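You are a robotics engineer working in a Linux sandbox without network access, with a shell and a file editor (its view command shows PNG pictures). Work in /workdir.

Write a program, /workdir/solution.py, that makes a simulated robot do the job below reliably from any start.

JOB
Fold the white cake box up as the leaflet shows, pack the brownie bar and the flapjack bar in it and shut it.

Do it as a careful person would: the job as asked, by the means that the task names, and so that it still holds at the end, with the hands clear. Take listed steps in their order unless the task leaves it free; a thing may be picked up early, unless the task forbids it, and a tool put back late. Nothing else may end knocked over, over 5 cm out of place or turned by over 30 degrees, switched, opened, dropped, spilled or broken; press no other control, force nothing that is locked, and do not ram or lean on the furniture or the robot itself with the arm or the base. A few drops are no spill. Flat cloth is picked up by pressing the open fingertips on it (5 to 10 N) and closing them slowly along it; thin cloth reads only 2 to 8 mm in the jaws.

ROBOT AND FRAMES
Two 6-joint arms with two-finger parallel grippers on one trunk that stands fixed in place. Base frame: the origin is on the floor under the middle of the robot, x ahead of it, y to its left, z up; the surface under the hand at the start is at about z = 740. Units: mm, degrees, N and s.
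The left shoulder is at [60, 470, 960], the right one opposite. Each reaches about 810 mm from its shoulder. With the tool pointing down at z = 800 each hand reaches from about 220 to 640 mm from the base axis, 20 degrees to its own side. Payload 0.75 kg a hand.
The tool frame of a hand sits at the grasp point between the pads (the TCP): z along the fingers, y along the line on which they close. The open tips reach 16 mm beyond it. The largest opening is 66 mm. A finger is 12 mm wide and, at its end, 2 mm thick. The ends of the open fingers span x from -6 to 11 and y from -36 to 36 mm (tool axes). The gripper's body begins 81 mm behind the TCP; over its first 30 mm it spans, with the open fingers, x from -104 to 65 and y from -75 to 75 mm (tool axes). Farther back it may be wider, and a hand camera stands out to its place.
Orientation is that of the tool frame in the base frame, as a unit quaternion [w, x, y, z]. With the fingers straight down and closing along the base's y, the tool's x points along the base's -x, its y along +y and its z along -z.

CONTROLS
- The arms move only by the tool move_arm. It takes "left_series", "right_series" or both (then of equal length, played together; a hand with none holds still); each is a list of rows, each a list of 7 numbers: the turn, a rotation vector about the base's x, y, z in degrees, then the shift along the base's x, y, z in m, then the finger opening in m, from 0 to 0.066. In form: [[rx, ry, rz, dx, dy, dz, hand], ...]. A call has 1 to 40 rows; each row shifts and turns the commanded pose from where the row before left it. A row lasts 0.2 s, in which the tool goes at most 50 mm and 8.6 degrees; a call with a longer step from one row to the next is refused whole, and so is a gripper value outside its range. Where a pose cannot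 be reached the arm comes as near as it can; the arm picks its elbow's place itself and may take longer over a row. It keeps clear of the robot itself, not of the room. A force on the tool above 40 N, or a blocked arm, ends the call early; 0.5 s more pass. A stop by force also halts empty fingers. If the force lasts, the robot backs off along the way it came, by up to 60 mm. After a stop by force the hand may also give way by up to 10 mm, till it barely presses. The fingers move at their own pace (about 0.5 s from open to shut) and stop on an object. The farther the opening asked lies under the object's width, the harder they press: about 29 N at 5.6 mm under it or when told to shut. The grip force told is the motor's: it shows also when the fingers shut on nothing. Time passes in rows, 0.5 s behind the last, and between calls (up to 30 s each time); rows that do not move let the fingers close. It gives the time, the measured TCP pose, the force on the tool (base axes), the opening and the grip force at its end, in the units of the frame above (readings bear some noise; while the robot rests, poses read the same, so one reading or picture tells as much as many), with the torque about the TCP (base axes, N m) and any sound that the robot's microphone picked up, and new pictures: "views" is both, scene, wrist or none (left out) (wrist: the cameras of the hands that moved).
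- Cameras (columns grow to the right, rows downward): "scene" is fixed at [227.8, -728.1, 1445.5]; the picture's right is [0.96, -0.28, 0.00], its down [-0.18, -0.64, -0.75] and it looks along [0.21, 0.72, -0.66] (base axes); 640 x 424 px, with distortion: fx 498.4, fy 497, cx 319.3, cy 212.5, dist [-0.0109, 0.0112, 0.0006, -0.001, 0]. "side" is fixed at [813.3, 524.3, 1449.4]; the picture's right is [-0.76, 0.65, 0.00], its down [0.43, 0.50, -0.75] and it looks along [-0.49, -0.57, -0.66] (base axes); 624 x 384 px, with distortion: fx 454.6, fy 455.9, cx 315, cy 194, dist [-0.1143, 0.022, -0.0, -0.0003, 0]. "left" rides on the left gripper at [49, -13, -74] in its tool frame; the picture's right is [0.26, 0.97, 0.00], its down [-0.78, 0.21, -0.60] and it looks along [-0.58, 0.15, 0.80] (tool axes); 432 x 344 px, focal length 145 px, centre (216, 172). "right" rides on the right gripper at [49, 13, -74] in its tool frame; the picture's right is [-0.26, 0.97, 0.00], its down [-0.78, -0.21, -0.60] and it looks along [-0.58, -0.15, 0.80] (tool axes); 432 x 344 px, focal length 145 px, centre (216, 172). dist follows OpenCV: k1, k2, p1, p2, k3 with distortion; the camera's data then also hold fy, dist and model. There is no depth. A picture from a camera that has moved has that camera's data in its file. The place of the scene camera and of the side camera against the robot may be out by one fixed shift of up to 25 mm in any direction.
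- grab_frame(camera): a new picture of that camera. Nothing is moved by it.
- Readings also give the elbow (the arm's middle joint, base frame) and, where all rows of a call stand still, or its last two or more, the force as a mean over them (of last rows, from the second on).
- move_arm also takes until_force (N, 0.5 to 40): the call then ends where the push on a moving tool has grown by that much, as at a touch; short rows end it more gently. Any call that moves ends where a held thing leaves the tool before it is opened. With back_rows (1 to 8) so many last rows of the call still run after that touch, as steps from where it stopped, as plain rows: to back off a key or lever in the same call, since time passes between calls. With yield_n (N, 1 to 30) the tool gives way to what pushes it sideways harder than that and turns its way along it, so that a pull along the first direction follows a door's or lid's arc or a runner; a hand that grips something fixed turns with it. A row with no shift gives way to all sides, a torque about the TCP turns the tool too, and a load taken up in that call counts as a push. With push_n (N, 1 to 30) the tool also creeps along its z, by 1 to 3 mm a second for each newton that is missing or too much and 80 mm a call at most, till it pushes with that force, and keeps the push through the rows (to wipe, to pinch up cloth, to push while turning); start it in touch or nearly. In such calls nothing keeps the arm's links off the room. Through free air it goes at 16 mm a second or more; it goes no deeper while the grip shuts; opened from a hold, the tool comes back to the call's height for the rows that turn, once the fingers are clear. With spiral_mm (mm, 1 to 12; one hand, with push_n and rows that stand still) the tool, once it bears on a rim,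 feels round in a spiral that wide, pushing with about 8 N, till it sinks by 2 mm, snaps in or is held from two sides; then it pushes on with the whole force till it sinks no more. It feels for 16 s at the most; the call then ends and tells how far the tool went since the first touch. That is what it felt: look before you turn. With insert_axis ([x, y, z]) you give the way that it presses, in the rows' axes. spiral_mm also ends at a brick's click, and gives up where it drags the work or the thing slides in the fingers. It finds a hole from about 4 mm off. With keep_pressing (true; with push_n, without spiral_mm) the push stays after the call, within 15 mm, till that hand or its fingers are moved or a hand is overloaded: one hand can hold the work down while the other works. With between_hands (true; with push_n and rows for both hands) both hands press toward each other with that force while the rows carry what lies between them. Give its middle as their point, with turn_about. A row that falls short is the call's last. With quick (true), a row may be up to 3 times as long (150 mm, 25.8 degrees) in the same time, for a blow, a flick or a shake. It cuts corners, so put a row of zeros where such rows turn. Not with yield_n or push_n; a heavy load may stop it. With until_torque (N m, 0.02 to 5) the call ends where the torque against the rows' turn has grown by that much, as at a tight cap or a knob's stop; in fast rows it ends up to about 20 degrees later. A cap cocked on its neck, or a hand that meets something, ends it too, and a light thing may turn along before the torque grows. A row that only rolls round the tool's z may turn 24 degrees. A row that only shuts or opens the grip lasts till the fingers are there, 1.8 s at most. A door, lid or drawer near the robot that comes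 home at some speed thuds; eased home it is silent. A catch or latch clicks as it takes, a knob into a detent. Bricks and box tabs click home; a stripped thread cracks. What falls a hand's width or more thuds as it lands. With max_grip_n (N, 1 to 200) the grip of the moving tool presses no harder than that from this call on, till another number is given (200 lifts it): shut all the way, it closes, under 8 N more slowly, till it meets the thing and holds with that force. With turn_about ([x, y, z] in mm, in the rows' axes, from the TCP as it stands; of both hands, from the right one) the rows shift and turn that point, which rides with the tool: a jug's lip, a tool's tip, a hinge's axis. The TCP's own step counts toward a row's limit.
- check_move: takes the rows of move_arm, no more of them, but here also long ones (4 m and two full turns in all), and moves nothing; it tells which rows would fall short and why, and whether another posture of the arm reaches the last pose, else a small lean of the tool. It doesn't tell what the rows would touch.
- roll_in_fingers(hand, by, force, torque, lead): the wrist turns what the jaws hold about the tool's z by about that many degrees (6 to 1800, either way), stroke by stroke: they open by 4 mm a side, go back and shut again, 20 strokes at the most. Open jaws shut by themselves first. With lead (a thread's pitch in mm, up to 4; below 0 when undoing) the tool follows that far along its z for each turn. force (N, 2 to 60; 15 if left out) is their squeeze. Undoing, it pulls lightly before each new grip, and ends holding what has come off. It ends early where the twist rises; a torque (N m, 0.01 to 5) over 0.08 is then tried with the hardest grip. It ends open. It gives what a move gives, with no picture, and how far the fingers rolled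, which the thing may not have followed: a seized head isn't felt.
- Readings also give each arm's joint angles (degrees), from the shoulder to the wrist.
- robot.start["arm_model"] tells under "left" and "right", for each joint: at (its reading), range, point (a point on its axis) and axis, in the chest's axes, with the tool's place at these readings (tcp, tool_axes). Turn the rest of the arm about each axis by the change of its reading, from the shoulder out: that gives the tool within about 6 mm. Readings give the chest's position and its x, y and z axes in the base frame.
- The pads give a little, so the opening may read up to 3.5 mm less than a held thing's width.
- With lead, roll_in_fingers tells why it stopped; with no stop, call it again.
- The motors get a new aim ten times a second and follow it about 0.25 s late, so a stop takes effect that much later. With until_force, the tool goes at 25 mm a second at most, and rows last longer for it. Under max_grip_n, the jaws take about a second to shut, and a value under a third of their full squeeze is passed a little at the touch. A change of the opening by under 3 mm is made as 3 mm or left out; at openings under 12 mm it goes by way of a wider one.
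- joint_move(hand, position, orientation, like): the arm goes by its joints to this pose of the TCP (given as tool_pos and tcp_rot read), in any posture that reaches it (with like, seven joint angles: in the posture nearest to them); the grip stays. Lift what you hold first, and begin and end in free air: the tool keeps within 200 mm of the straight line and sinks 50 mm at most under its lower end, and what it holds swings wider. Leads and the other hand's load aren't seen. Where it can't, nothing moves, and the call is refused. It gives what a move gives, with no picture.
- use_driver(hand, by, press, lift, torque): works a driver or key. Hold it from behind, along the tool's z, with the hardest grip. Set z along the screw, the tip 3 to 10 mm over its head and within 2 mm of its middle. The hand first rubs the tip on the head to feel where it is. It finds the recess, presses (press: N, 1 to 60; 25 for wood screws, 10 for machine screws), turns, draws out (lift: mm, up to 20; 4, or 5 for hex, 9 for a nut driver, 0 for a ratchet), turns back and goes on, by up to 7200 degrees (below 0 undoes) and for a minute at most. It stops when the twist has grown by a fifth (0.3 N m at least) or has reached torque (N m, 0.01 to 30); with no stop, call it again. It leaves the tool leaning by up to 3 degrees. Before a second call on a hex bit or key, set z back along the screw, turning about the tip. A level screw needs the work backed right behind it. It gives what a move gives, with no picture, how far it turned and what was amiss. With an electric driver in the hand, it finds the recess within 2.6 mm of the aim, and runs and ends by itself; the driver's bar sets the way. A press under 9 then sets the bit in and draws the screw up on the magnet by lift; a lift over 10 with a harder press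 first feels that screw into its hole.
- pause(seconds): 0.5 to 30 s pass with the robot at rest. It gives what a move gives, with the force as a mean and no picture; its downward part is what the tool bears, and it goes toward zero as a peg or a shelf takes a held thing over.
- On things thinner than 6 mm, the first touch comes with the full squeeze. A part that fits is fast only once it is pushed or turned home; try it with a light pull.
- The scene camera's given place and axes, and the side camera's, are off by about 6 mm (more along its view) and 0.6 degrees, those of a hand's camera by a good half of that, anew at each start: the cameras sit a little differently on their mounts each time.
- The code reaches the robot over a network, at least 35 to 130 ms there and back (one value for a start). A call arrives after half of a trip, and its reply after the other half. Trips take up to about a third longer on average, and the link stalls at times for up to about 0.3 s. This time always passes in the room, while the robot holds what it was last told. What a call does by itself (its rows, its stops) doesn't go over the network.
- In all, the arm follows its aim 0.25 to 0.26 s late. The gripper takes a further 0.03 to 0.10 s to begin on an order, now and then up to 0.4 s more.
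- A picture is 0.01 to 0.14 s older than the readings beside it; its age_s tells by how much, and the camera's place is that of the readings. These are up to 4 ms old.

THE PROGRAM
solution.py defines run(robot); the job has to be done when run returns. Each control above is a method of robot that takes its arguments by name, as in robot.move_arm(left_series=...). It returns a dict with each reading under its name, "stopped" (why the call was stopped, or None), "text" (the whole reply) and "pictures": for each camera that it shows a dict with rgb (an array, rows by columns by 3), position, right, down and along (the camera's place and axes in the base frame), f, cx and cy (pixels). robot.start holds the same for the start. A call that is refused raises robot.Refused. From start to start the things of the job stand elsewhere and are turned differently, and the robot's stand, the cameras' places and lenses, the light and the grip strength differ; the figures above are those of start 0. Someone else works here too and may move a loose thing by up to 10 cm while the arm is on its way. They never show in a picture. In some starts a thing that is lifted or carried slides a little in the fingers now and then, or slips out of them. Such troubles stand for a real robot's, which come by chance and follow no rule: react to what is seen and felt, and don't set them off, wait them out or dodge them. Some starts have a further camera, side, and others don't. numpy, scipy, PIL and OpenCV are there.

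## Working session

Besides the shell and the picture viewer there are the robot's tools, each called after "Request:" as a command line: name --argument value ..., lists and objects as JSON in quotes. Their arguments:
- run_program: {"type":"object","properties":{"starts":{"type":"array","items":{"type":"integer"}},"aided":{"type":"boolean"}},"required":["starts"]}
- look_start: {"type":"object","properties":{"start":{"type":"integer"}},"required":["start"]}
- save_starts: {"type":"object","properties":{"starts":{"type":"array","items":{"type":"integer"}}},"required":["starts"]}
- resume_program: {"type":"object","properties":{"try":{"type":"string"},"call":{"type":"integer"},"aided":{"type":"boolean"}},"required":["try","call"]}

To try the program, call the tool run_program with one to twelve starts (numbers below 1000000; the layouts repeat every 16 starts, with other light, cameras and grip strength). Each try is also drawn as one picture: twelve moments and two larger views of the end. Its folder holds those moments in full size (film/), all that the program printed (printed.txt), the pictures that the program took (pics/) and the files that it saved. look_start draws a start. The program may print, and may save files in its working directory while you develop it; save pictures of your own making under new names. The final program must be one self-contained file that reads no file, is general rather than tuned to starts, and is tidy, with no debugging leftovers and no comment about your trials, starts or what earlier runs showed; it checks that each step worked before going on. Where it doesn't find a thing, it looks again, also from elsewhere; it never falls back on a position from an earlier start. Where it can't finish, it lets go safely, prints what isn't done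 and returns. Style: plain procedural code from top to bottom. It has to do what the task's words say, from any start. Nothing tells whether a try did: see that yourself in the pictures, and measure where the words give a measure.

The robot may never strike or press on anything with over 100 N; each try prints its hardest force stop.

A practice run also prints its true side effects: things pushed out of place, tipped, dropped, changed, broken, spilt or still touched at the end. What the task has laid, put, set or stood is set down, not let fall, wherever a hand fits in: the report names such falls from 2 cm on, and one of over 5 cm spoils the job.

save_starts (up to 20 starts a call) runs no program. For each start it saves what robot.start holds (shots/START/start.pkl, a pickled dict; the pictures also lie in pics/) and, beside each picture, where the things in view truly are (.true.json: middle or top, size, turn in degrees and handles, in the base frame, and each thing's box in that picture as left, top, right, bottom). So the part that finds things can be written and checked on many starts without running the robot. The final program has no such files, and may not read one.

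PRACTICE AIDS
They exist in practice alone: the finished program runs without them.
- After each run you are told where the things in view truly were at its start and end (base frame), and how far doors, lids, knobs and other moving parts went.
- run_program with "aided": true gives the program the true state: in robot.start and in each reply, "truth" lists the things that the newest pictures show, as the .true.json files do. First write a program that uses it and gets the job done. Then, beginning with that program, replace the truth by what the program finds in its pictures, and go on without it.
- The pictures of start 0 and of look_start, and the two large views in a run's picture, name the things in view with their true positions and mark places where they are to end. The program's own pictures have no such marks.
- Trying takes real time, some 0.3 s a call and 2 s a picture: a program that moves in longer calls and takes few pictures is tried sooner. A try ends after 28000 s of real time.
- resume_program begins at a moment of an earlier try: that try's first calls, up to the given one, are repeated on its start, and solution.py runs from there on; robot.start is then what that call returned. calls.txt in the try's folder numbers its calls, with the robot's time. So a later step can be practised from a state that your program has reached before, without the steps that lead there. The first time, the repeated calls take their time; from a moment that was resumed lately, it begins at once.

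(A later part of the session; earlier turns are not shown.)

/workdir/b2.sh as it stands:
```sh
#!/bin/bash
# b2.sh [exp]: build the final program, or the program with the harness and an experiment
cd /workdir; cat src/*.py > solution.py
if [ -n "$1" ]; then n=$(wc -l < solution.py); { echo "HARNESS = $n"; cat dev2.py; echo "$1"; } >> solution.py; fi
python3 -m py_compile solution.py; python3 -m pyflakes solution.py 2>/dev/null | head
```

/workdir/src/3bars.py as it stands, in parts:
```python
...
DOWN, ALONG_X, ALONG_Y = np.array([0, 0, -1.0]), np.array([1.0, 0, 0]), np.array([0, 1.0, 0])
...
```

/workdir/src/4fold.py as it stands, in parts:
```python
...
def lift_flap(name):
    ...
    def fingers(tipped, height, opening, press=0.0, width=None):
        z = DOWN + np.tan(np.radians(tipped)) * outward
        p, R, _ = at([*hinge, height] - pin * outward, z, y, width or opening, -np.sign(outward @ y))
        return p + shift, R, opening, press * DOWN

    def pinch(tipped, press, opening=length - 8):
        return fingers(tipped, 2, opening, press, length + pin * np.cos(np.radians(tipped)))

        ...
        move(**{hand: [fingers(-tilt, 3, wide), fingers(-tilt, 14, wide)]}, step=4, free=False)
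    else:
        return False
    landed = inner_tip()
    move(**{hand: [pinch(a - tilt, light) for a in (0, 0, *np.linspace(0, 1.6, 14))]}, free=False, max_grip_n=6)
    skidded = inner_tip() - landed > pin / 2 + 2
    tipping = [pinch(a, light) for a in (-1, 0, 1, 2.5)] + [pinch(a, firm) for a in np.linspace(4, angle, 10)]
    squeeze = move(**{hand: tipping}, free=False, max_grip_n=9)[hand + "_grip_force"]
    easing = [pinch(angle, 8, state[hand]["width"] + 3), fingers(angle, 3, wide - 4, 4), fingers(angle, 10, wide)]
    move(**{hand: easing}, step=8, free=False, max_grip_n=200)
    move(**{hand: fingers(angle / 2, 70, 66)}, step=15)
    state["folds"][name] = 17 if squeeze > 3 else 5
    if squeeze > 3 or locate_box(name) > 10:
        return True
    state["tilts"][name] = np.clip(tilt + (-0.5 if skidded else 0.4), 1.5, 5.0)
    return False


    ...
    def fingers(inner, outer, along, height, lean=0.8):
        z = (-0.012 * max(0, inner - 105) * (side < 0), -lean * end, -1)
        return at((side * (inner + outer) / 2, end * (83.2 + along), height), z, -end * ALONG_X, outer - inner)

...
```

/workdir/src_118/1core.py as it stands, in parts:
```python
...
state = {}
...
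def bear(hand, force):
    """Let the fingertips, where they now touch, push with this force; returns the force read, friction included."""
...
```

```bash
cd /workdir; cp -r src src_125; python3 - <<'E'
import re
p='/workdir/src/4fold.py'
s=open(p).read()
old='''    easing = [pinch(angle, 8, state[hand]["width"] + 3), fingers(angle, 3, wide - 4, 4), fingers(angle, 10, wide)]
'''
new='''    bear(hand, 8 * DOWN)
    easing = [pinch(angle, 8, state[hand]["width"] + 3), fingers(angle, 3, wide - 4, 4), fingers(angle, 10, wide)]
'''
assert old in s
open(p,'w').write(s.replace(old,new))
E
./b2.sh 'def run(robot):
    def hook(r):
        if "lift_flap" in where() and "travel" not in where(): tell(where().split(">",0)[-1], "right")
    HOOK[0] = hook
    G["ATTEMPTS"] = 3; go(robot, ("120_start136", 20), last=21)'
```

```text
(no output)
```

Request:
resume_program --try "120_start136" --call 410 --aided true

```text
start 136: the program ran to its end; ended at 825 s after 13 calls; force stops 1, the hardest at 40 N; side effects: none; picture: runs/126_start136/film.png
truly, at the start (base frame, mm): white cake box middle [388.0, -192.0, 741.0], turned -165.0 degrees; brownie bar middle [341.0, 130.0, 749.0], turned 17.0 degrees; white cake box inside top [388.0, -194.0, 743.0], turned -165.0 degrees; flapjack bar middle [462.0, 174.0, 749.0], turned 159.0 degrees; white cake box inner wall middle [344.0, -25.0, 741.0], turned to -0.0 degrees (shut 90.0, open 0.0); white cake box wall top middle [352.0, -53.0, 741.0], turned to -0.0 degrees (shut 90.0, open 0.0); white cake box front wall middle [359.0, -82.0, 741.0], turned to -0.0 degrees (shut 90.0, open 0.0); white cake box left front ear middle [464.0, -56.0, 741.0], turned to -0.0 degrees (shut 90.0, open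 0.0); white cake box back wall middle [416.0, -302.0, 741.0], turned to -0.0 degrees (shut 90.0, open 0.0); white cake box right front ear middle [255.0, -110.0, 741.0], turned to -0.0 degrees (shut 90.0, open 0.0); white cake box right side middle [283.0, -219.0, 741.0], turned to -0.0 degrees (shut 90.0, open 0.0); white cake box left side middle [493.0, -165.0, 741.0], turned to -0.0 degrees (shut 90.0, open 0.0); white cake box right back ear middle [312.0, -328.0, 741.0], turned to 0.0 degrees (shut 90.0, open 0.0); white cake box left back ear middle [521.0, -274.0, 741.0], turned to 0.0 degrees (shut 90.0, open 0.0); white cake box lid middle [444.0, -406.0, 741.0], turned to 0.0 degrees (shut 90.0, open 0.0); white cake box right lid wing middle [350.0, -434.0, 741.0], turned to 0.0 degrees (shut 90.0, open 0.0)
truly, at the end (base frame, mm): white cake box middle [392.0, 127.0, 742.0], turned 179.0 degrees; brownie bar middle [435.0, 359.0, 749.0], turned 143.0 degrees; white cake box inside top [392.0, 125.0, 743.0], turned 179.0 degrees; flapjack bar middle [535.0, 385.0, 749.0], turned 120.0 degrees; white cake box lid flap middle [388.0, -197.0, 749.0], turned to 19.0 degrees (shut 90.0, open 0.0); white cake box lid middle [389.0, -95.0, 741.0], turned to 0.0 degrees (shut 90.0, open 0.0); white cake box left lid wing middle [486.0, -99.0, 748.0], turned to 18.3 degrees (shut 90.0, open 0.0); white cake box right lid wing middle [293.0, -97.0, 748.0], turned to 18.1 degrees (shut 90.0, open 0.0); white cake box wall top middle [393.0, 210.0, 795.0], turned to 84.3 degrees (shut 90.0, open 0.0); white cake box right front ear middle [341.0, 211.0, 768.0], turned to 89.6 degrees (shut 90.0, open 0.0); white cake box front wall middle [393.0, 214.0, 768.0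], turned to 89.5 degrees (shut 90.0, open 0.0); white cake box inner wall middle [393.0, 206.0, 769.0], turned to 94.9 degrees (shut 90.0, open 0.0); white cake box back wall middle [391.0, 13.0, 741.0], turned to -0.0 degrees (shut 90.0, open 0.0); white cake box left front ear middle [445.0, 209.0, 768.0], turned to 89.6 degrees (shut 90.0, open 0.0); white cake box right back ear middle [339.0, 39.0, 768.0], turned to 79.8 degrees (shut 90.0, open 0.0); white cake box left back ear middle [443.0, 39.0, 768.0], turned to 83.1 degrees (shut 90.0, open 0.0)
truly, parts that move: white cake box inner wall turns from 90 (shut) to 0 (open) degrees: -0 at the start, -0 to 119.1 on the way, 94.9 at the end; white cake box wall top turns from 90 (shut) to 0 (open) degrees: -0 at the start, -0.1 to 96.7 on the way, 84.3 at the end; white cake box front wall turns from 90 (shut) to 0 (open) degrees: -0 at the start, -0.1 to 90.5 on the way, 89.5 at the end; white cake box left front ear turns from 90 (shut) to 0 (open) degrees: -0 at the start, -67.9 to 148.4 on the way, 89.6 at the end; white cake box back wall turns from 90 (shut) to 0 (open) degrees: -0 at the start, -0.6 to 0.3 on the way, -0 at the end; white cake box right front ear turns from 90 (shut) to 0 (open) degrees: -0 at the start, -65.5 to 152.6 on the way, 89.6 at the end; white cake box right side turns from 90 (shut) to 0 (open) degrees: -0 at the start, -0 to 156.9 on the way, 90.6 at the end; white cake box left side turns from 90 (shut) to 0 (open) degrees: -0 at the start, -0 to 157.8 on the way, 90.7 at the end
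```

```bash
cd /workdir; cat runs/126_start136/out.txt | cut -c1-200
```

```text
  #411 lift_flap:1053>rest:757 R tip=[  94.5 -247.    78.5] miss=[-2.  -2.  -1.8] F=[-14. -13.   1.] w=66 g=0.1
  #415 located [389.  119.3  -0.3] dbox [ 1.  -1.3 -0.7] bare 0.000 | RFE=90 LFE=90 RBE=80 LBE=83 FW=90 WT=84 IW=95 RW=18 LW=18
  #416 lift_flap:1056 R tip=[   6.9 -323.1   23.2] miss=[-4.4 -3.7  0.2] F=[4. 2. 5.] w=62 g=0.0
  #417 lift_flap:1059 R tip=[   0.4 -322.1   11.1] miss=[ 0.4 -0.2 -1. ] F=[11.  6. 28.] w=62 g=0.1
  #418 lift_flap:1068 R tip=[   0.2 -322.3    2.4] miss=[ 0.2 -0.4  2.3] F=[ -9. -12.  24.] w=62 g=6.9
  #419 lift_flap:1071 R tip=[   0.1 -322.5    2.4] miss=[ 0.1 -3.1  1.4] F=[ -9. -16.  29.] w=50 g=7.5
  #420 lift_flap:1072>bear:270 R tip=[   0.2 -316.2   17.9] miss=[ 0.2 -3.3 -0.3] F=[ 1.  1. 13.] w=47 g=7.4
  #421 lift_flap:1074 R tip=[   0.7 -318.1   16.7] miss=[0. 0. 0.] F=[ 9. 10. -8.] w=42 g=0.1
  #422 lift_flap:1075 R tip=[   4.2 -316.4   30.5] miss=[ 4.2 -0.5  2.1] F=[13. 14. -5.] w=62 g=0.1
  LIFT LF True [6 w5 g7][1 w2 g8] 
STEP 21 lift_flap LF ok call 423 t=825 cpu=0 peak 34 r lift_flap:1071 | LF=19
END RFE=90 LFE=90 RBE=80 LBE=83 FW=90 WT=84 IW=95 BW=-0 LID=0 RW=18 LW=18 LF=19 [ 39. 233.   9.] [138. 260.   9.]
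```

```bash
cd /workdir; ./b2.sh 'def run(robot): go(robot)'
```

```text
(no output)
```

Request:
run_program --starts '[151,152,153,154,155,156,157,158,159,160,161,162]' --aided true

```text
start 151: the program ran to its end; ended at 1148 s after 614 calls; force stops 0; side effects: none; picture: runs/127_start151/film.png
truly, at the start (base frame, mm): white cake box middle [342.0, -123.0, 741.0], turned -152.0 degrees; brownie bar middle [281.0, 207.0, 749.0], turned -78.0 degrees; white cake box inside top [343.0, -125.0, 743.0], turned -152.0 degrees; flapjack bar middle [452.0, 204.0, 749.0], turned 167.0 degrees; white cake box back wall middle [394.0, -223.0, 741.0], turned to -0.0 degrees (shut 90.0, open 0.0); white cake box left side middle [438.0, -73.0, 741.0], turned to -0.0 degrees (shut 90.0, open 0.0); white cake box left back ear middle [490.0, -173.0, 741.0], turned to 0.0 degrees (shut 90.0, open 0.0); white cake box right side middle [246.0, -173.0, 741.0], turned to -0.0 degrees (shut 90.0, open 0.0); white cake box right back ear middle [298.0, -273.0, 741.0], turned to 0.0 degrees (shut 90.0, open 0.0); white cake box front wall middle [289.0, -23.0, 741.0], turned to -0.0 degrees (shut 90.0, open 0.0); white cake box left front ear middle [386.0, 27.0, 741.0], turned to -0.0 degrees (shut 90.0, open 0.0); white cake box lid middle [444.0, -319.0, 741.0], turned to 0.0 degrees (shut 90.0, open 0.0); white cake box left lid wing middle [532.0, -277.0, 741.0], turned to 0.0 degrees (shut 90.0, open 0.0); white cake box wall top middle [276.0, 4.0, 741.0], turned to -0.0 degrees (shut 90.0, open 0.0); white cake box inner wall middle [262.0, 30.0, 741.0], turned to -0.0 degrees (shut 90.0, open 0.0); white cake box right front ear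 middle [194.0, -73.0, 741.0], turned to -0.0 degrees (shut 90.0, open 0.0)
truly, at the end (base frame, mm): white cake box middle [396.0, 111.0, 741.0], turned -179.0 degrees; brownie bar middle [395.0, 129.0, 752.0], turned -89.0 degrees; white cake box inside top [396.0, 110.0, 743.0], turned -179.0 degrees; flapjack bar middle [397.0, 68.0, 752.0], turned 91.0 degrees; white cake box wall top middle [395.0, 195.0, 795.0], turned to 90.2 degrees (shut 90.0, open 0.0); white cake box right front ear middle [343.0, 194.0, 768.0], turned to 89.6 degrees (shut 90.0, open 0.0); white cake box front wall middle [395.0, 198.0, 768.0], turned to 89.5 degrees (shut 90.0, open 0.0); white cake box inner wall middle [395.0, 192.0, 768.0], turned to 90.2 degrees (shut 90.0, open 0.0); white cake box lid flap middle [395.0, 187.0, 770.0], turned to 85.2 degrees (shut 90.0, open 0.0); white cake box left front ear middle [446.0, 195.0, 767.0], turned to 89.6 degrees (shut 90.0, open 0.0); white cake box lid middle [396.0, 104.0, 793.0], turned to 93.2 degrees (shut 90.0, open 0.0); white cake box right side middle [314.0, 110.0, 768.0], turned to 89.9 degrees (shut 90.0, open 0.0); white cake box right lid wing middle [320.0, 107.0, 772.0], turned to 92.6 degrees (shut 90.0, open 0.0); white cake box left lid wing middle [471.0, 108.0, 773.0], turned to 95.6 degrees (shut 90.0, open 0.0); white cake box left side middle [477.0, 112.0, 768.0], turned to 91.1 degrees (shut 90.0, open 0.0); white cake box right back ear middle [345.0, 27.0, 768.0], turned to 89.5 degrees (shut 90.0, open 0.0)
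truly, parts that move: white cake box back wall turns from 90 (shut) to 0 (open) degrees: -0 at the start, -0.2 to 90.6 on the way, 87.7 at the end; white cake box left side turns from 90 (shut) to 0 (open) degrees: -0 at the start, -0 to 156.8 on the way, 91.1 at the end; white cake box left back ear turns from 90 (shut) to 0 (open) degrees: 0 at the start, -64.7 to 158.8 on the way, 89.5 at the end; white cake box right side turns from 90 (shut) to 0 (open) degrees: -0 at the start, -0 to 156.7 on the way, 89.9 at the end; white cake box right back ear turns from 90 (shut) to 0 (open) degrees: 0 at the start, -64.6 to 157.7 on the way, 89.5 at the end; white cake box front wall turns from 90 (shut) to 0 (open) degrees: -0 at the start, -0.1 to 90.6 on the way, 89.5 at the end; white cake box left front ear turns from 90 (shut) to 0 (open) degrees: -0 at the start, -64.7 to 149.4 on the way, 89.6 at the end; white cake box lid turns from 90 (shut) to 0 (open) degrees: 0 at the start, 0 to 93.2 on the way, 93.2 at the end

start 152: the program ran to its end; ended at 1560 s after 816 calls; force stops 0; side effects: none; picture: runs/127_start152/film.png
truly, at the start (base frame, mm): white cake box middle [388.0, -192.0, 741.0], turned -165.0 degrees; brownie bar middle [341.0, 130.0, 749.0], turned 17.0 degrees; white cake box inside top [388.0, -194.0, 743.0], turned -165.0 degrees; flapjack bar middle [462.0, 174.0, 749.0], turned 159.0 degrees; white cake box left side middle [493.0, -165.0, 741.0], turned to -0.0 degrees (shut 90.0, open 0.0); white cake box back wall middle [416.0, -302.0, 741.0], turned to -0.0 degrees (shut 90.0, open 0.0); white cake box front wall middle [359.0, -82.0, 741.0], turned to -0.0 degrees (shut 90.0, open 0.0); white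 cake box right side middle [283.0, -219.0, 741.0], turned to -0.0 degrees (shut 90.0, open 0.0); white cake box left back ear middle [521.0, -274.0, 741.0], turned to 0.0 degrees (shut 90.0, open 0.0); white cake box left front ear middle [464.0, -56.0, 741.0], turned to -0.0 degrees (shut 90.0, open 0.0); white cake box wall top middle [352.0, -53.0, 741.0], turned to -0.0 degrees (shut 90.0, open 0.0); white cake box right back ear middle [312.0, -328.0, 741.0], turned to 0.0 degrees (shut 90.0, open 0.0); white cake box inner wall middle [344.0, -25.0, 741.0], turned to -0.0 degrees (shut 90.0, open 0.0); white cake box right front ear middle [255.0, -110.0, 741.0], turned to -0.0 degrees (shut 90.0, open 0.0); white cake box lid middle [444.0, -406.0, 741.0], turned to 0.0 degrees (shut 90.0, open 0.0); white cake box left lid wing middle [539.0, -385.0, 741.0], turned to 0.0 degrees (shut 90.0, open 0.0)
truly, at the end (base frame, mm): white cake box middle [394.0, 106.0, 741.0], turned 178.0 degrees; brownie bar middle [394.0, 129.0, 752.0], turned 89.0 degrees; white cake box wall top middle [397.0, 189.0, 795.0], turned to 88.2 degrees (shut 90.0, open 0.0); white cake box front wall middle [397.0, 193.0, 768.0], turned to 89.5 degrees (shut 90.0, open 0.0); white cake box lid flap middle [396.0, 181.0, 774.0], turned to 88.1 degrees (shut 90.0, open 0.0); white cake box inner wall middle [396.0, 186.0, 769.0], turned to 91.0 degrees (shut 90.0, open 0.0); white cake box left front ear middle [448.0, 188.0, 767.0], turned to 89.6 degrees (shut 90.0, open 0.0); white cake box lid middle [394.0, 99.0, 795.0], turned to 91.6 degrees (shut 90.0, open 0.0); white cake box right lid wing middle [319.0, 105.0, 775.0], turned to 93.8 degrees (shut 90.0, open 0.0); white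 cake box right side middle [313.0, 108.0, 768.0], turned to 91.4 degrees (shut 90.0, open 0.0); white cake box left lid wing middle [468.0, 101.0, 775.0], turned to 98.3 degrees (shut 90.0, open 0.0); white cake box left side middle [475.0, 104.0, 768.0], turned to 91.4 degrees (shut 90.0, open 0.0); white cake box right back ear middle [341.0, 26.0, 767.0], turned to 93.0 degrees (shut 90.0, open 0.0); white cake box back wall middle [392.0, 18.0, 768.0], turned to 87.8 degrees (shut 90.0, open 0.0); white cake box left back ear middle [444.0, 23.0, 767.0], turned to 93.2 degrees (shut 90.0, open 0.0)
truly, parts that move: white cake box left side turns from 90 (shut) to 0 (open) degrees: -0 at the start, -0 to 158 on the way, 91.4 at the end; white cake box back wall turns from 90 (shut) to 0 (open) degrees: -0 at the start, -1.9 to 90.6 on the way, 87.8 at the end; white cake box front wall turns from 90 (shut) to 0 (open) degrees: -0 at the start, -0.1 to 90.6 on the way, 89.5 at the end; white cake box right side turns from 90 (shut) to 0 (open) degrees: -0 at the start, -0 to 156.1 on the way, 91.4 at the end; white cake box left back ear turns from 90 (shut) to 0 (open) degrees: 0 at the start, -68.3 to 159.2 on the way, 93.2 at the end; white cake box left front ear turns from 90 (shut) to 0 (open) degrees: -0 at the start, -68.3 to 149.5 on the way, 89.6 at the end; white cake box wall top turns from 90 (shut) to 0 (open) degrees: -0 at the start, -0 to 94.2 on the way, 88.2 at the end; white cake box right back ear turns from 90 (shut) to 0 (open) degrees: 0 at the start, -63 to 158.4 on the way, 93 at the end

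start 153: the program ran to its end; ended at 1203 s after 632 calls; force stops 0; side effects: none; picture: runs/127_start153/film.png
truly, at the start (base frame, mm): white cake box middle [292.0, -20.0, 741.0], turned -151.0 degrees; brownie bar middle [293.0, 217.0, 749.0], turned 57.0 degrees; white cake box inside top [293.0, -22.0, 743.0], turned -151.0 degrees; flapjack bar middle [421.0, 198.0, 749.0], turned 5.0 degrees; white cake box back wall middle [347.0, -119.0, 741.0], turned to -0.0 degrees (shut 90.0, open 0.0); white cake box left side middle [386.0, 33.0, 741.0], turned to -0.0 degrees (shut 90.0, open 0.0); white cake box left back ear middle [441.0, -65.0, 741.0], turned to 0.0 degrees (shut 90.0, open 0.0); white cake box left front ear middle [330.0, 131.0, 741.0], turned to -0.0 degrees (shut 90.0, open 0.0); white cake box right side middle [198.0, -73.0, 741.0], turned to -0.0 degrees (shut 90.0, open 0.0); white cake box right back ear middle [253.0, -171.0, 741.0], turned to 0.0 degrees (shut 90.0, open 0.0); white cake box front wall middle [236.0, 79.0, 741.0], turned to -0.0 degrees (shut 90.0, open 0.0); white cake box lid middle [401.0, -213.0, 741.0], turned to 0.0 degrees (shut 90.0, open 0.0); white cake box left lid wing middle [487.0, -168.0, 741.0], turned to 0.0 degrees (shut 90.0, open 0.0); white cake box wall top middle [221.0, 105.0, 741.0], turned to -0.0 degrees (shut 90.0, open 0.0); white cake box right lid wing middle [317.0, -264.0, 741.0], turned to 0.0 degrees (shut 90.0, open 0.0); white cake box right front ear middle [142.0, 25.0, 741.0], turned to -0.0 degrees (shut 90.0, open 0.0)
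truly, at the end (base frame, mm): white cake box middle [396.0, 106.0, 741.0], turned 178.0 degrees; brownie bar middle [400.0, 125.0, 752.0], turned 87.0 degrees; white cake box inside top [396.0, 105.0, 743.0], turned 178.0 degrees; flapjack bar middle [396.0, 62.0, 752.0], turned -92.0 degrees; white cake box wall top middle [400.0, 190.0, 795.0], turned to 88.8 degrees (shut 90.0, open 0.0); white cake box right front ear middle [347.0, 192.0, 768.0], turned to 89.6 degrees (shut 90.0, open 0.0); white cake box front wall middle [400.0, 193.0, 768.0], turned to 89.5 degrees (shut 90.0, open 0.0); white cake box inner wall middle [400.0, 186.0, 768.0], turned to 90.5 degrees (shut 90.0, open 0.0); white cake box lid flap middle [399.0, 181.0, 772.0], turned to 87.3 degrees (shut 90.0, open 0.0); white cake box left front ear middle [452.0, 187.0, 768.0], turned to 89.6 degrees (shut 90.0, open 0.0); white cake box lid middle [396.0, 99.0, 794.0], turned to 92.4 degrees (shut 90.0, open 0.0); white cake box right lid wing middle [320.0, 106.0, 774.0], turned to 92.4 degrees (shut 90.0, open 0.0); white cake box right side middle [315.0, 110.0, 768.0], turned to 89.8 degrees (shut 90.0, open 0.0); white cake box left lid wing middle [472.0, 99.0, 774.0], turned to 93.4 degrees (shut 90.0, open 0.0); white cake box left side middle [477.0, 103.0, 768.0], turned to 90.0 degrees (shut 90.0, open 0.0); leaflet middle [675.0, -229.0, 873.0], turned -99.0 degrees
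truly, parts that move: white cake box back wall turns from 90 (shut) to 0 (open) degrees: -0 at the start, -0.4 to 90.6 on the way, 87.6 at the end; white cake box left side turns from 90 (shut) to 0 (open) degrees: -0 at the start, -0 to 155.8 on the way, 90 at the end; white cake box left back ear turns from 90 (shut) to 0 (open) degrees: 0 at the start, -61.1 to 157.7 on the way, 89.5 at the end; white cake box left front ear turns from 90 (shut) to 0 (open) degrees: -0 at the start, -61.2 to 149.3 on the way, 89.6 at the end; white cake box right side turns from 90 (shut) to 0 (open) degrees: -0 at the start, -0 to 156.5 on the way, 89.8 at the end; white cake box right back ear turns from 90 (shut) to 0 (open) degrees: 0 at the start, -64.2 to 157.1 on the way, 89.5 at the end; white cake box front wall turns from 90 (shut) to 0 (open) degrees: -0 at the start, -0.1 to 90.6 on the way, 89.5 at the end; white cake box lid turns from 90 (shut) to 0 (open) degrees: 0 at the start, -0.1 to 92.5 on the way, 92.4 at the end

start 154: the program ran to its end; ended at 1207 s after 600 calls; force stops 1, the hardest at 40 N; side effects: none; picture: runs/127_start154/film.png
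truly, at the start (base frame, mm): white cake box middle [425.0, -81.0, 741.0], turned 176.0 degrees; brownie bar middle [322.0, 174.0, 749.0], turned -9.0 degrees; white cake box inside top [425.0, -83.0, 743.0], turned 176.0 degrees; flapjack bar middle [457.0, 212.0, 749.0], turned -56.0 degrees; white cake box right side middle [317.0, -73.0, 741.0], turned to -0.0 degrees (shut 90.0, open 0.0); white cake box right back ear middle [309.0, -185.0, 741.0], turned to 0.0 degrees (shut 90.0, open 0.0); white cake box back wall middle [417.0, -194.0, 741.0], turned to -0.0 degrees (shut 90.0, open 0.0); white cake box right front ear middle [326.0, 39.0, 741.0], turned to -0.0 degrees (shut 90.0, open 0.0); white cake box front wall middle [434.0, 32.0, 741.0], turned to -0.0 degrees (shut 90.0, open 0.0); white cake box right lid wing middle [311.0, -298.0, 741.0], turned to 0.0 degrees (shut 90.0, open 0.0); white cake box wall top middle [436.0, 62.0, 741.0], turned to -0.0 degrees (shut 90.0, open 0.0); white cake box left side middle [533.0, -89.0, 741.0], turned to -0.0 degrees (shut 90.0, open 0.0); white cake box lid middle [408.0, -302.0, 741.0], turned to 0.0 degrees (shut 90.0, open 0.0); white cake box left back ear middle [524.0, -202.0, 741.0], turned to 0.0 degrees (shut 90.0, open 0.0); white cake box inner wall middle [439.0, 91.0, 741.0], turned to -0.0 degrees (shut 90.0, open 0.0); white cake box left front ear middle [542.0, 23.0, 741.0], turned to -0.0 degrees (shut 90.0, open 0.0)
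truly, at the end (base frame, mm): white cake box middle [393.0, 114.0, 741.0], turned 179.0 degrees; brownie bar middle [397.0, 136.0, 752.0], turned 90.0 degrees; white cake box inside top [393.0, 112.0, 743.0], turned 179.0 degrees; flapjack bar middle [393.0, 71.0, 752.0], turned -91.0 degrees; white cake box wall top middle [395.0, 197.0, 795.0], turned to 88.4 degrees (shut 90.0, open 0.0); white cake box right front ear middle [343.0, 198.0, 767.0], turned to 89.6 degrees (shut 90.0, open 0.0); white cake box front wall middle [395.0, 201.0, 768.0], turned to 89.5 degrees (shut 90.0, open 0.0); white cake box inner wall middle [395.0, 194.0, 769.0], turned to 92.0 degrees (shut 90.0, open 0.0); white cake box lid flap middle [395.0, 190.0, 773.0], turned to 86.2 degrees (shut 90.0, open 0.0); white cake box left front ear middle [447.0, 197.0, 768.0], turned to 89.6 degrees (shut 90.0, open 0.0); white cake box lid middle [393.0, 107.0, 794.0], turned to 92.3 degrees (shut 90.0, open 0.0); white cake box right lid wing middle [318.0, 112.0, 774.0], turned to 94.4 degrees (shut 90.0, open 0.0); white cake box right side middle [313.0, 115.0, 768.0], turned to 91.4 degrees (shut 90.0, open 0.0); white cake box left lid wing middle [470.0, 109.0, 774.0], turned to 91.5 degrees (shut 90.0, open 0.0); white cake box left side middle [475.0, 113.0, 768.0], turned to 89.6 degrees (shut 90.0, open 0.0); white cake box right back ear middle [341.0, 32.0, 767.0], turned to 89.9 degrees (shut 90.0, open 0.0)
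truly, parts that move: white cake box right side turns from 90 (shut) to 0 (open) degrees: -0 at the start, -0 to 155.1 on the way, 91.4 at the end; white cake box right back ear turns from 90 (shut) to 0 (open) degrees: 0 at the start, -59.6 to 157.3 on the way, 89.9 at the end; white cake box back wall turns from 90 (shut) to 0 (open) degrees: -0 at the start, -0.4 to 90.6 on the way, 87.6 at the end; white cake box right front ear turns from 90 (shut) to 0 (open) degrees: -0 at the start, -59.6 to 151.8 on the way, 89.6 at the end; white cake box front wall turns from 90 (shut) to 0 (open) degrees: -0 at the start, -0.1 to 90.6 on the way, 89.5 at the end; white cake box right lid wing turns from 90 (shut) to 0 (open) degrees: 0 at the start, 0 to 159.1 on the way, 94.4 at the end; white cake box wall top turns from 90 (shut) to 0 (open) degrees: -0 at the start, -0 to 93 on the way, 88.4 at the end; white cake box left side turns from 90 (shut) to 0 (open) degrees: -0 at the start, -0 to 153.3 on the way, 89.6 at the end

start 155: the program ran to its end; ended at 2130 s after 1218 calls; force stops 9, the hardest at 62 N; side effects: none; picture: runs/127_start155/film.png
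truly, at the start (base frame, mm): white cake box middle [358.0, -59.0, 741.0], turned 158.0 degrees; brownie bar middle [312.0, 265.0, 749.0], turned 131.0 degrees; white cake box inside top [358.0, -61.0, 743.0], turned 158.0 degrees; flapjack bar middle [596.0, 224.0, 749.0], turned 161.0 degrees; white cake box right side middle [258.0, -18.0, 741.0], turned to -0.0 degrees (shut 90.0, open 0.0); white cake box right back ear middle [216.0, -122.0, 741.0], turned to 0.0 degrees (shut 90.0, open 0.0); white cake box right front ear middle [301.0, 86.0, 741.0], turned to -0.0 degrees (shut 90.0, open 0.0); white cake box back wall middle [315.0, -164.0, 741.0], turned to -0.0 degrees (shut 90.0, open 0.0); white cake box front wall middle [402.0, 45.0, 741.0], turned to -0.0 degrees (shut 90.0, open 0.0); white cake box wall top middle [413.0, 73.0, 741.0], turned to -0.0 degrees (shut 90.0, open 0.0); white cake box left side middle [459.0, -101.0, 741.0], turned to -0.0 degrees (shut 90.0, open 0.0); white cake box inner wall middle [424.0, 100.0, 741.0], turned to -0.0 degrees (shut 90.0, open 0.0); white cake box left back ear middle [416.0, -205.0, 741.0], turned to 0.0 degrees (shut 90.0, open 0.0); white cake box left front ear middle [501.0, 3.0, 741.0], turned to -0.0 degrees (shut 90.0, open 0.0); white cake box right lid wing middle [183.0, -230.0, 741.0], turned to 0.0 degrees (shut 90.0, open 0.0); white cake box lid middle [274.0, -264.0, 741.0], turned to -0.0 degrees (shut 90.0, open 0.0)
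truly, at the end (base frame, mm): white cake box middle [382.0, 205.0, 741.0], turned 179.0 degrees; brownie bar middle [375.0, 211.0, 752.0], turned 90.0 degrees; white cake box inside top [382.0, 203.0, 743.0], turned 179.0 degrees; flapjack bar middle [382.0, 164.0, 752.0], turned 90.0 degrees; white cake box inner wall middle [383.0, 305.0, 793.0], turned to 69.5 degrees (shut 90.0, open 0.0); white cake box wall top middle [383.0, 330.0, 782.0], turned to 48.6 degrees (shut 90.0, open 0.0); white cake box right front ear middle [331.0, 290.0, 767.0], turned to 87.9 degrees (shut 90.0, open 0.0); white cake box front wall middle [383.0, 311.0, 760.0], turned to 43.5 degrees (shut 90.0, open 0.0); white cake box left front ear middle [434.0, 289.0, 767.0], turned to 87.9 degrees (shut 90.0, open 0.0); white cake box right side middle [301.0, 206.0, 768.0], turned to 91.1 degrees (shut 90.0, open 0.0); white cake box lid flap middle [381.0, 110.0, 948.0], turned to 70.3 degrees (shut 90.0, open 0.0); white cake box left side middle [463.0, 204.0, 768.0], turned to 91.1 degrees (shut 90.0, open 0.0); white cake box right lid wing middle [306.0, 106.0, 862.0], turned to 95.6 degrees (shut 90.0, open 0.0); white cake box lid middle [381.0, 85.0, 860.0], turned to 48.6 degrees (shut 90.0, open 0.0); white cake box left lid wing middle [456.0, 105.0, 862.0], turned to 96.2 degrees (shut 90.0, open 0.0); white cake box right back ear middle [329.0, 121.0, 767.0], turned to 87.9 degrees (shut 90.0, open 0.0)
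truly, parts that move: white cake box right side turns from 90 (shut) to 0 (open) degrees: -0 at the start, -0 to 155.8 on the way, 91.1 at the end; white cake box right back ear turns from 90 (shut) to 0 (open) degrees: 0 at the start, -62 to 158.5 on the way, 87.9 at the end; white cake box right front ear turns from 90 (shut) to 0 (open) degrees: -0 at the start, -62 to 148.4 on the way, 87.9 at the end; white cake box back wall turns from 90 (shut) to 0 (open) degrees: -0 at the start, -2.3 to 90.6 on the way, 44.4 at the end; white cake box front wall turns from 90 (shut) to 0 (open) degrees: -0 at the start, -0.1 to 90.6 on the way, 43.5 at the end; white cake box wall top turns from 90 (shut) to 0 (open) degrees: -0 at the start, -0.1 to 84.7 on the way, 48.6 at the end; white cake box left side turns from 90 (shut) to 0 (open) degrees: -0 at the start, -0 to 155 on the way, 91.1 at the end; white cake box inner wall turns from 90 (shut) to 0 (open) degrees: -0 at the start, -0 to 123.6 on the way, 69.5 at the end

start 156: the program ran to its end; ended at 1342 s after 713 calls; force stops 0; side effects: none; picture: runs/127_start156/film.png
truly, at the start (base frame, mm): white cake box middle [343.0, -166.0, 741.0], turned 160.0 degrees; brownie bar middle [322.0, 100.0, 749.0], turned -9.0 degrees; white cake box inside top [343.0, -167.0, 743.0], turned 160.0 degrees; flapjack bar middle [525.0, 177.0, 749.0], turned 114.0 degrees; white cake box left side middle [445.0, -203.0, 741.0], turned to -0.0 degrees (shut 90.0, open 0.0); white cake box back wall middle [304.0, -272.0, 741.0], turned to -0.0 degrees (shut 90.0, open 0.0); white cake box front wall middle [382.0, -59.0, 741.0], turned to -0.0 degrees (shut 90.0, open 0.0); white cake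 box left back ear middle [406.0, -308.0, 741.0], turned to 0.0 degrees (shut 90.0, open 0.0); white cake box left front ear middle [483.0, -97.0, 741.0], turned to -0.0 degrees (shut 90.0, open 0.0); white cake box right side middle [241.0, -129.0, 741.0], turned to -0.0 degrees (shut 90.0, open 0.0); white cake box wall top middle [392.0, -31.0, 741.0], turned to -0.0 degrees (shut 90.0, open 0.0); white cake box inner wall middle [402.0, -3.0, 741.0], turned to -0.0 degrees (shut 90.0, open 0.0); white cake box right back ear middle [203.0, -234.0, 741.0], turned to 0.0 degrees (shut 90.0, open 0.0); white cake box right front ear middle [280.0, -23.0, 741.0], turned to -0.0 degrees (shut 90.0, open 0.0); white cake box lid middle [267.0, -373.0, 741.0], turned to 0.0 degrees (shut 90.0, open 0.0); white cake box left lid wing middle [358.0, -410.0, 741.0], turned to 0.0 degrees (shut 90.0, open 0.0)
truly, at the end (base frame, mm): white cake box middle [402.0, 114.0, 741.0], turned -180.0 degrees; brownie bar middle [403.0, 139.0, 752.0], turned 90.0 degrees; white cake box inside top [402.0, 113.0, 743.0], turned -180.0 degrees; flapjack bar middle [403.0, 78.0, 752.0], turned 90.0 degrees; white cake box wall top middle [402.0, 198.0, 795.0], turned to 85.7 degrees (shut 90.0, open 0.0); white cake box right front ear middle [350.0, 198.0, 768.0], turned to 89.6 degrees (shut 90.0, open 0.0); white cake box front wall middle [402.0, 201.0, 768.0], turned to 89.5 degrees (shut 90.0, open 0.0); white cake box inner wall middle [402.0, 194.0, 769.0], turned to 93.5 degrees (shut 90.0, open 0.0); white cake box lid flap middle [402.0, 190.0, 773.0], turned to 87.8 degrees (shut 90.0, open 0.0); white cake box left front ear middle [455.0, 198.0, 768.0], turned to 89.6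 degrees (shut 90.0, open 0.0); white cake box lid middle [402.0, 107.0, 795.0], turned to 91.9 degrees (shut 90.0, open 0.0); white cake box right lid wing middle [327.0, 111.0, 774.0], turned to 93.8 degrees (shut 90.0, open 0.0); white cake box right side middle [321.0, 114.0, 768.0], turned to 90.1 degrees (shut 90.0, open 0.0); white cake box left lid wing middle [478.0, 111.0, 774.0], turned to 92.1 degrees (shut 90.0, open 0.0); white cake box left side middle [484.0, 114.0, 768.0], turned to 89.3 degrees (shut 90.0, open 0.0); white cake box right back ear middle [350.0, 32.0, 768.0], turned to 91.9 degrees (shut 90.0, open 0.0)
truly, parts that move: white cake box left side turns from 90 (shut) to 0 (open) degrees: -0 at the start, -0 to 155.8 on the way, 89.3 at the end; white cake box back wall turns from 90 (shut) to 0 (open) degrees: -0 at the start, -1.1 to 90.6 on the way, 87.8 at the end; white cake box front wall turns from 90 (shut) to 0 (open) degrees: -0 at the start, -0.1 to 90.6 on the way, 89.5 at the end; white cake box left back ear turns from 90 (shut) to 0 (open) degrees: 0 at the start, -59.4 to 160.1 on the way, 91.5 at the end; white cake box left front ear turns from 90 (shut) to 0 (open) degrees: -0 at the start, -59.5 to 150.7 on the way, 89.6 at the end; white cake box right side turns from 90 (shut) to 0 (open) degrees: -0 at the start, -0 to 154 on the way, 90.1 at the end; white cake box wall top turns from 90 (shut) to 0 (open) degrees: -0 at the start, -0.1 to 90.7 on the way, 85.7 at the end; white cake box inner wall turns from 90 (shut) to 0 (open) degrees: -0 at the start, -0 to 123.7 on the way, 93.5 at the end

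start 157: the program ran to its end; ended at 1220 s after 646 calls; force stops 0; side effects: none; picture: runs/127_start157/film.png
truly, at the start (base frame, mm): white cake box middle [364.0, -102.0, 742.0], turned 156.0 degrees; brownie bar middle [355.0, 180.0, 749.0], turned 138.0 degrees; white cake box inside top [363.0, -104.0, 743.0], turned 156.0 degrees; flapjack bar middle [493.0, 163.0, 749.0], turned 89.0 degrees; white cake box back wall middle [318.0, -206.0, 742.0], turned to -0.0 degrees (shut 90.0, open 0.0); white cake box right front ear middle [310.0, 44.0, 742.0], turned to -0.0 degrees (shut 90.0, open 0.0); white cake box right back ear middle [220.0, -162.0, 742.0], turned to 0.0 degrees (shut 90.0, open 0.0); white cake box right side middle [264.0, -59.0, 742.0], turned to 0.0 degrees (shut 90.0, open 0.0); white cake box inner wall middle [433.0, 56.0, 742.0], turned to 0.0 degrees (shut 90.0, open 0.0); white cake box wall top middle [421.0, 29.0, 742.0], turned to 0.0 degrees (shut 90.0, open 0.0); white cake box left back ear middle [418.0, -249.0, 742.0], turned to 0.0 degrees (shut 90.0, open 0.0); white cake box left side middle [463.0, -146.0, 742.0], turned to -0.0 degrees (shut 90.0, open 0.0); white cake box front wall middle [409.0, 2.0, 742.0], turned to -0.0 degrees (shut 90.0, open 0.0); white cake box lid middle [275.0, -305.0, 741.0], turned to 0.0 degrees (shut 90.0, open 0.0); white cake box right lid wing middle [184.0, -269.0, 742.0], turned to 0.0 degrees (shut 90.0, open 0.0); white cake box left lid wing middle [363.0, -347.0, 741.0], turned to 0.0 degrees (shut 90.0, open 0.0)
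truly, at the end (base frame, mm): white cake box middle [391.0, 122.0, 741.0], turned -180.0 degrees; brownie bar middle [392.0, 141.0, 752.0], turned 90.0 degrees; white cake box inside top [391.0, 121.0, 743.0], turned -180.0 degrees; flapjack bar middle [392.0, 79.0, 752.0], turned 91.0 degrees; white cake box wall top middle [390.0, 206.0, 795.0], turned to 84.1 degrees (shut 90.0, open 0.0); white cake box right front ear middle [338.0, 205.0, 768.0], turned to 89.6 degrees (shut 90.0, open 0.0); white cake box front wall middle [390.0, 209.0, 768.0], turned to 89.6 degrees (shut 90.0, open 0.0); white cake box inner wall middle [390.0, 203.0, 769.0], turned to 96.3 degrees (shut 90.0, open 0.0); white cake box lid flap middle [390.0, 198.0, 773.0], turned to 86.4 degrees (shut 90.0, open 0.0); white cake box left front ear middle [443.0, 206.0, 768.0], turned to 89.6 degrees (shut 90.0, open 0.0); white cake box lid middle [391.0, 115.0, 795.0], turned to 92.1 degrees (shut 90.0, open 0.0); white cake box right lid wing middle [314.0, 118.0, 774.0], turned to 92.0 degrees (shut 90.0, open 0.0); white cake box right side middle [309.0, 122.0, 768.0], turned to 90.5 degrees (shut 90.0, open 0.0); white cake box left lid wing middle [466.0, 119.0, 774.0], turned to 94.2 degrees (shut 90.0, open 0.0); white cake box left side middle [472.0, 123.0, 768.0], turned to 89.4 degrees (shut 90.0, open 0.0); white cake box right back ear middle [339.0, 39.0, 768.0], turned to 89.6 degrees (shut 90.0, open 0.0)
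truly, parts that move: white cake box back wall turns from 90 (shut) to 0 (open) degrees: -0 at the start, -0.4 to 90.6 on the way, 87.6 at the end; white cake box right front ear turns from 90 (shut) to 0 (open) degrees: -0 at the start, -68.6 to 151.4 on the way, 89.6 at the end; white cake box right back ear turns from 90 (shut) to 0 (open) degrees: 0 at the start, -68.6 to 158.4 on the way, 89.6 at the end; white cake box right side turns from 90 (shut) to 0 (open) degrees: 0 at the start, 0 to 157.9 on the way, 90.5 at the end; white cake box inner wall turns from 90 (shut) to 0 (open) degrees: 0 at the start, 0 to 116.8 on the way, 96.3 at the end; white cake box wall top turns from 90 (shut) to 0 (open) degrees: 0 at the start, 0 to 90.8 on the way, 84.1 at the end; white cake box left back ear turns from 90 (shut) to 0 (open) degrees: 0 at the start, -63.1 to 159.5 on the way, 89.5 at the end; white cake box left side turns from 90 (shut) to 0 (open) degrees: -0 at the start, -0 to 156.3 on the way, 89.4 at the end

start 158: the program ran to its end; ended at 1193 s after 625 calls; force stops 0; side effects: none; picture: runs/127_start158/film.png
truly, at the start (base frame, mm): white cake box middle [395.0, -107.0, 741.0], turned 160.0 degrees; brownie bar middle [366.0, 159.0, 749.0], turned 84.0 degrees; white cake box inside top [395.0, -108.0, 743.0], turned 160.0 degrees; flapjack bar middle [521.0, 205.0, 749.0], turned -58.0 degrees; white cake box right side middle [294.0, -69.0, 741.0], turned to -0.0 degrees (shut 90.0, open 0.0); white cake box back wall middle [356.0, -213.0, 741.0], turned to -0.0 degrees (shut 90.0, open 0.0); white cake box right back ear middle [255.0, -175.0, 741.0], turned to 0.0 degrees (shut 90.0, open 0.0); white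 cake box front wall middle [435.0, 0.0, 741.0], turned to -0.0 degrees (shut 90.0, open 0.0); white cake box right front ear middle [333.0, 36.0, 741.0], turned to -0.0 degrees (shut 90.0, open 0.0); white cake box left side middle [497.0, -144.0, 741.0], turned to -0.0 degrees (shut 90.0, open 0.0); white cake box wall top middle [445.0, 28.0, 741.0], turned to -0.0 degrees (shut 90.0, open 0.0); white cake box left back ear middle [458.0, -250.0, 741.0], turned to 0.0 degrees (shut 90.0, open 0.0); white cake box lid middle [319.0, -314.0, 741.0], turned to 0.0 degrees (shut 90.0, open 0.0); white cake box right lid wing middle [226.0, -283.0, 741.0], turned to 0.0 degrees (shut 90.0, open 0.0); white cake box inner wall middle [455.0, 55.0, 741.0], turned to -0.0 degrees (shut 90.0, open 0.0); white cake box left front ear middle [536.0, -39.0, 741.0], turned to -0.0 degrees (shut 90.0, open 0.0)
truly, at the end (base frame, mm): white cake box middle [400.0, 113.0, 741.0], turned -180.0 degrees; brownie bar middle [401.0, 132.0, 752.0], turned 90.0 degrees; white cake box wall top middle [400.0, 196.0, 795.0], turned to 85.0 degrees (shut 90.0, open 0.0); white cake box front wall middle [400.0, 199.0, 768.0], turned to 89.5 degrees (shut 90.0, open 0.0); white cake box lid flap middle [400.0, 188.0, 775.0], turned to 88.4 degrees (shut 90.0, open 0.0); white cake box inner wall middle [400.0, 192.0, 769.0], turned to 94.2 degrees (shut 90.0, open 0.0); white cake box left front ear middle [452.0, 196.0, 768.0], turned to 89.6 degrees (shut 90.0, open 0.0); white cake box lid middle [400.0, 106.0, 796.0], turned to 91.3 degrees (shut 90.0, open 0.0); white cake box right lid wing middle [324.0, 109.0, 775.0], turned to 93.3 degrees (shut 90.0, open 0.0); white cake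 box right side middle [318.0, 112.0, 768.0], turned to 89.7 degrees (shut 90.0, open 0.0); white cake box left lid wing middle [476.0, 109.0, 775.0], turned to 91.7 degrees (shut 90.0, open 0.0); white cake box left side middle [482.0, 113.0, 768.0], turned to 89.2 degrees (shut 90.0, open 0.0); white cake box right back ear middle [348.0, 30.0, 768.0], turned to 91.8 degrees (shut 90.0, open 0.0); white cake box back wall middle [400.0, 25.0, 768.0], turned to 87.8 degrees (shut 90.0, open 0.0); white cake box left back ear middle [453.0, 29.0, 768.0], turned to 90.1 degrees (shut 90.0, open 0.0); leaflet middle [711.0, -267.0, 873.0], turned -83.0 degrees
truly, parts that move: white cake box right side turns from 90 (shut) to 0 (open) degrees: -0 at the start, -0 to 156.2 on the way, 89.7 at the end; white cake box back wall turns from 90 (shut) to 0 (open) degrees: -0 at the start, -0.3 to 90.6 on the way, 87.8 at the end; white cake box right back ear turns from 90 (shut) to 0 (open) degrees: 0 at the start, -63.2 to 157.4 on the way, 91.8 at the end; white cake box front wall turns from 90 (shut) to 0 (open) degrees: -0 at the start, -0.1 to 90.6 on the way, 89.5 at the end; white cake box right front ear turns from 90 (shut) to 0 (open) degrees: -0 at the start, -63.2 to 150.2 on the way, 89.6 at the end; white cake box left side turns from 90 (shut) to 0 (open) degrees: -0 at the start, -0 to 152.7 on the way, 89.2 at the end; white cake box wall top turns from 90 (shut) to 0 (open) degrees: -0 at the start, -0 to 89.9 on the way, 85 at the end; white cake box left back ear turns from 90 (shut) to 0 (open) degrees: 0 at the start, -50.4 to 159.3 on the way, 90.1 at the end

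start 159: the program ran to its end; ended at 1823 s after 977 calls; force stops 0; side effects: none; picture: runs/127_start159/film.png
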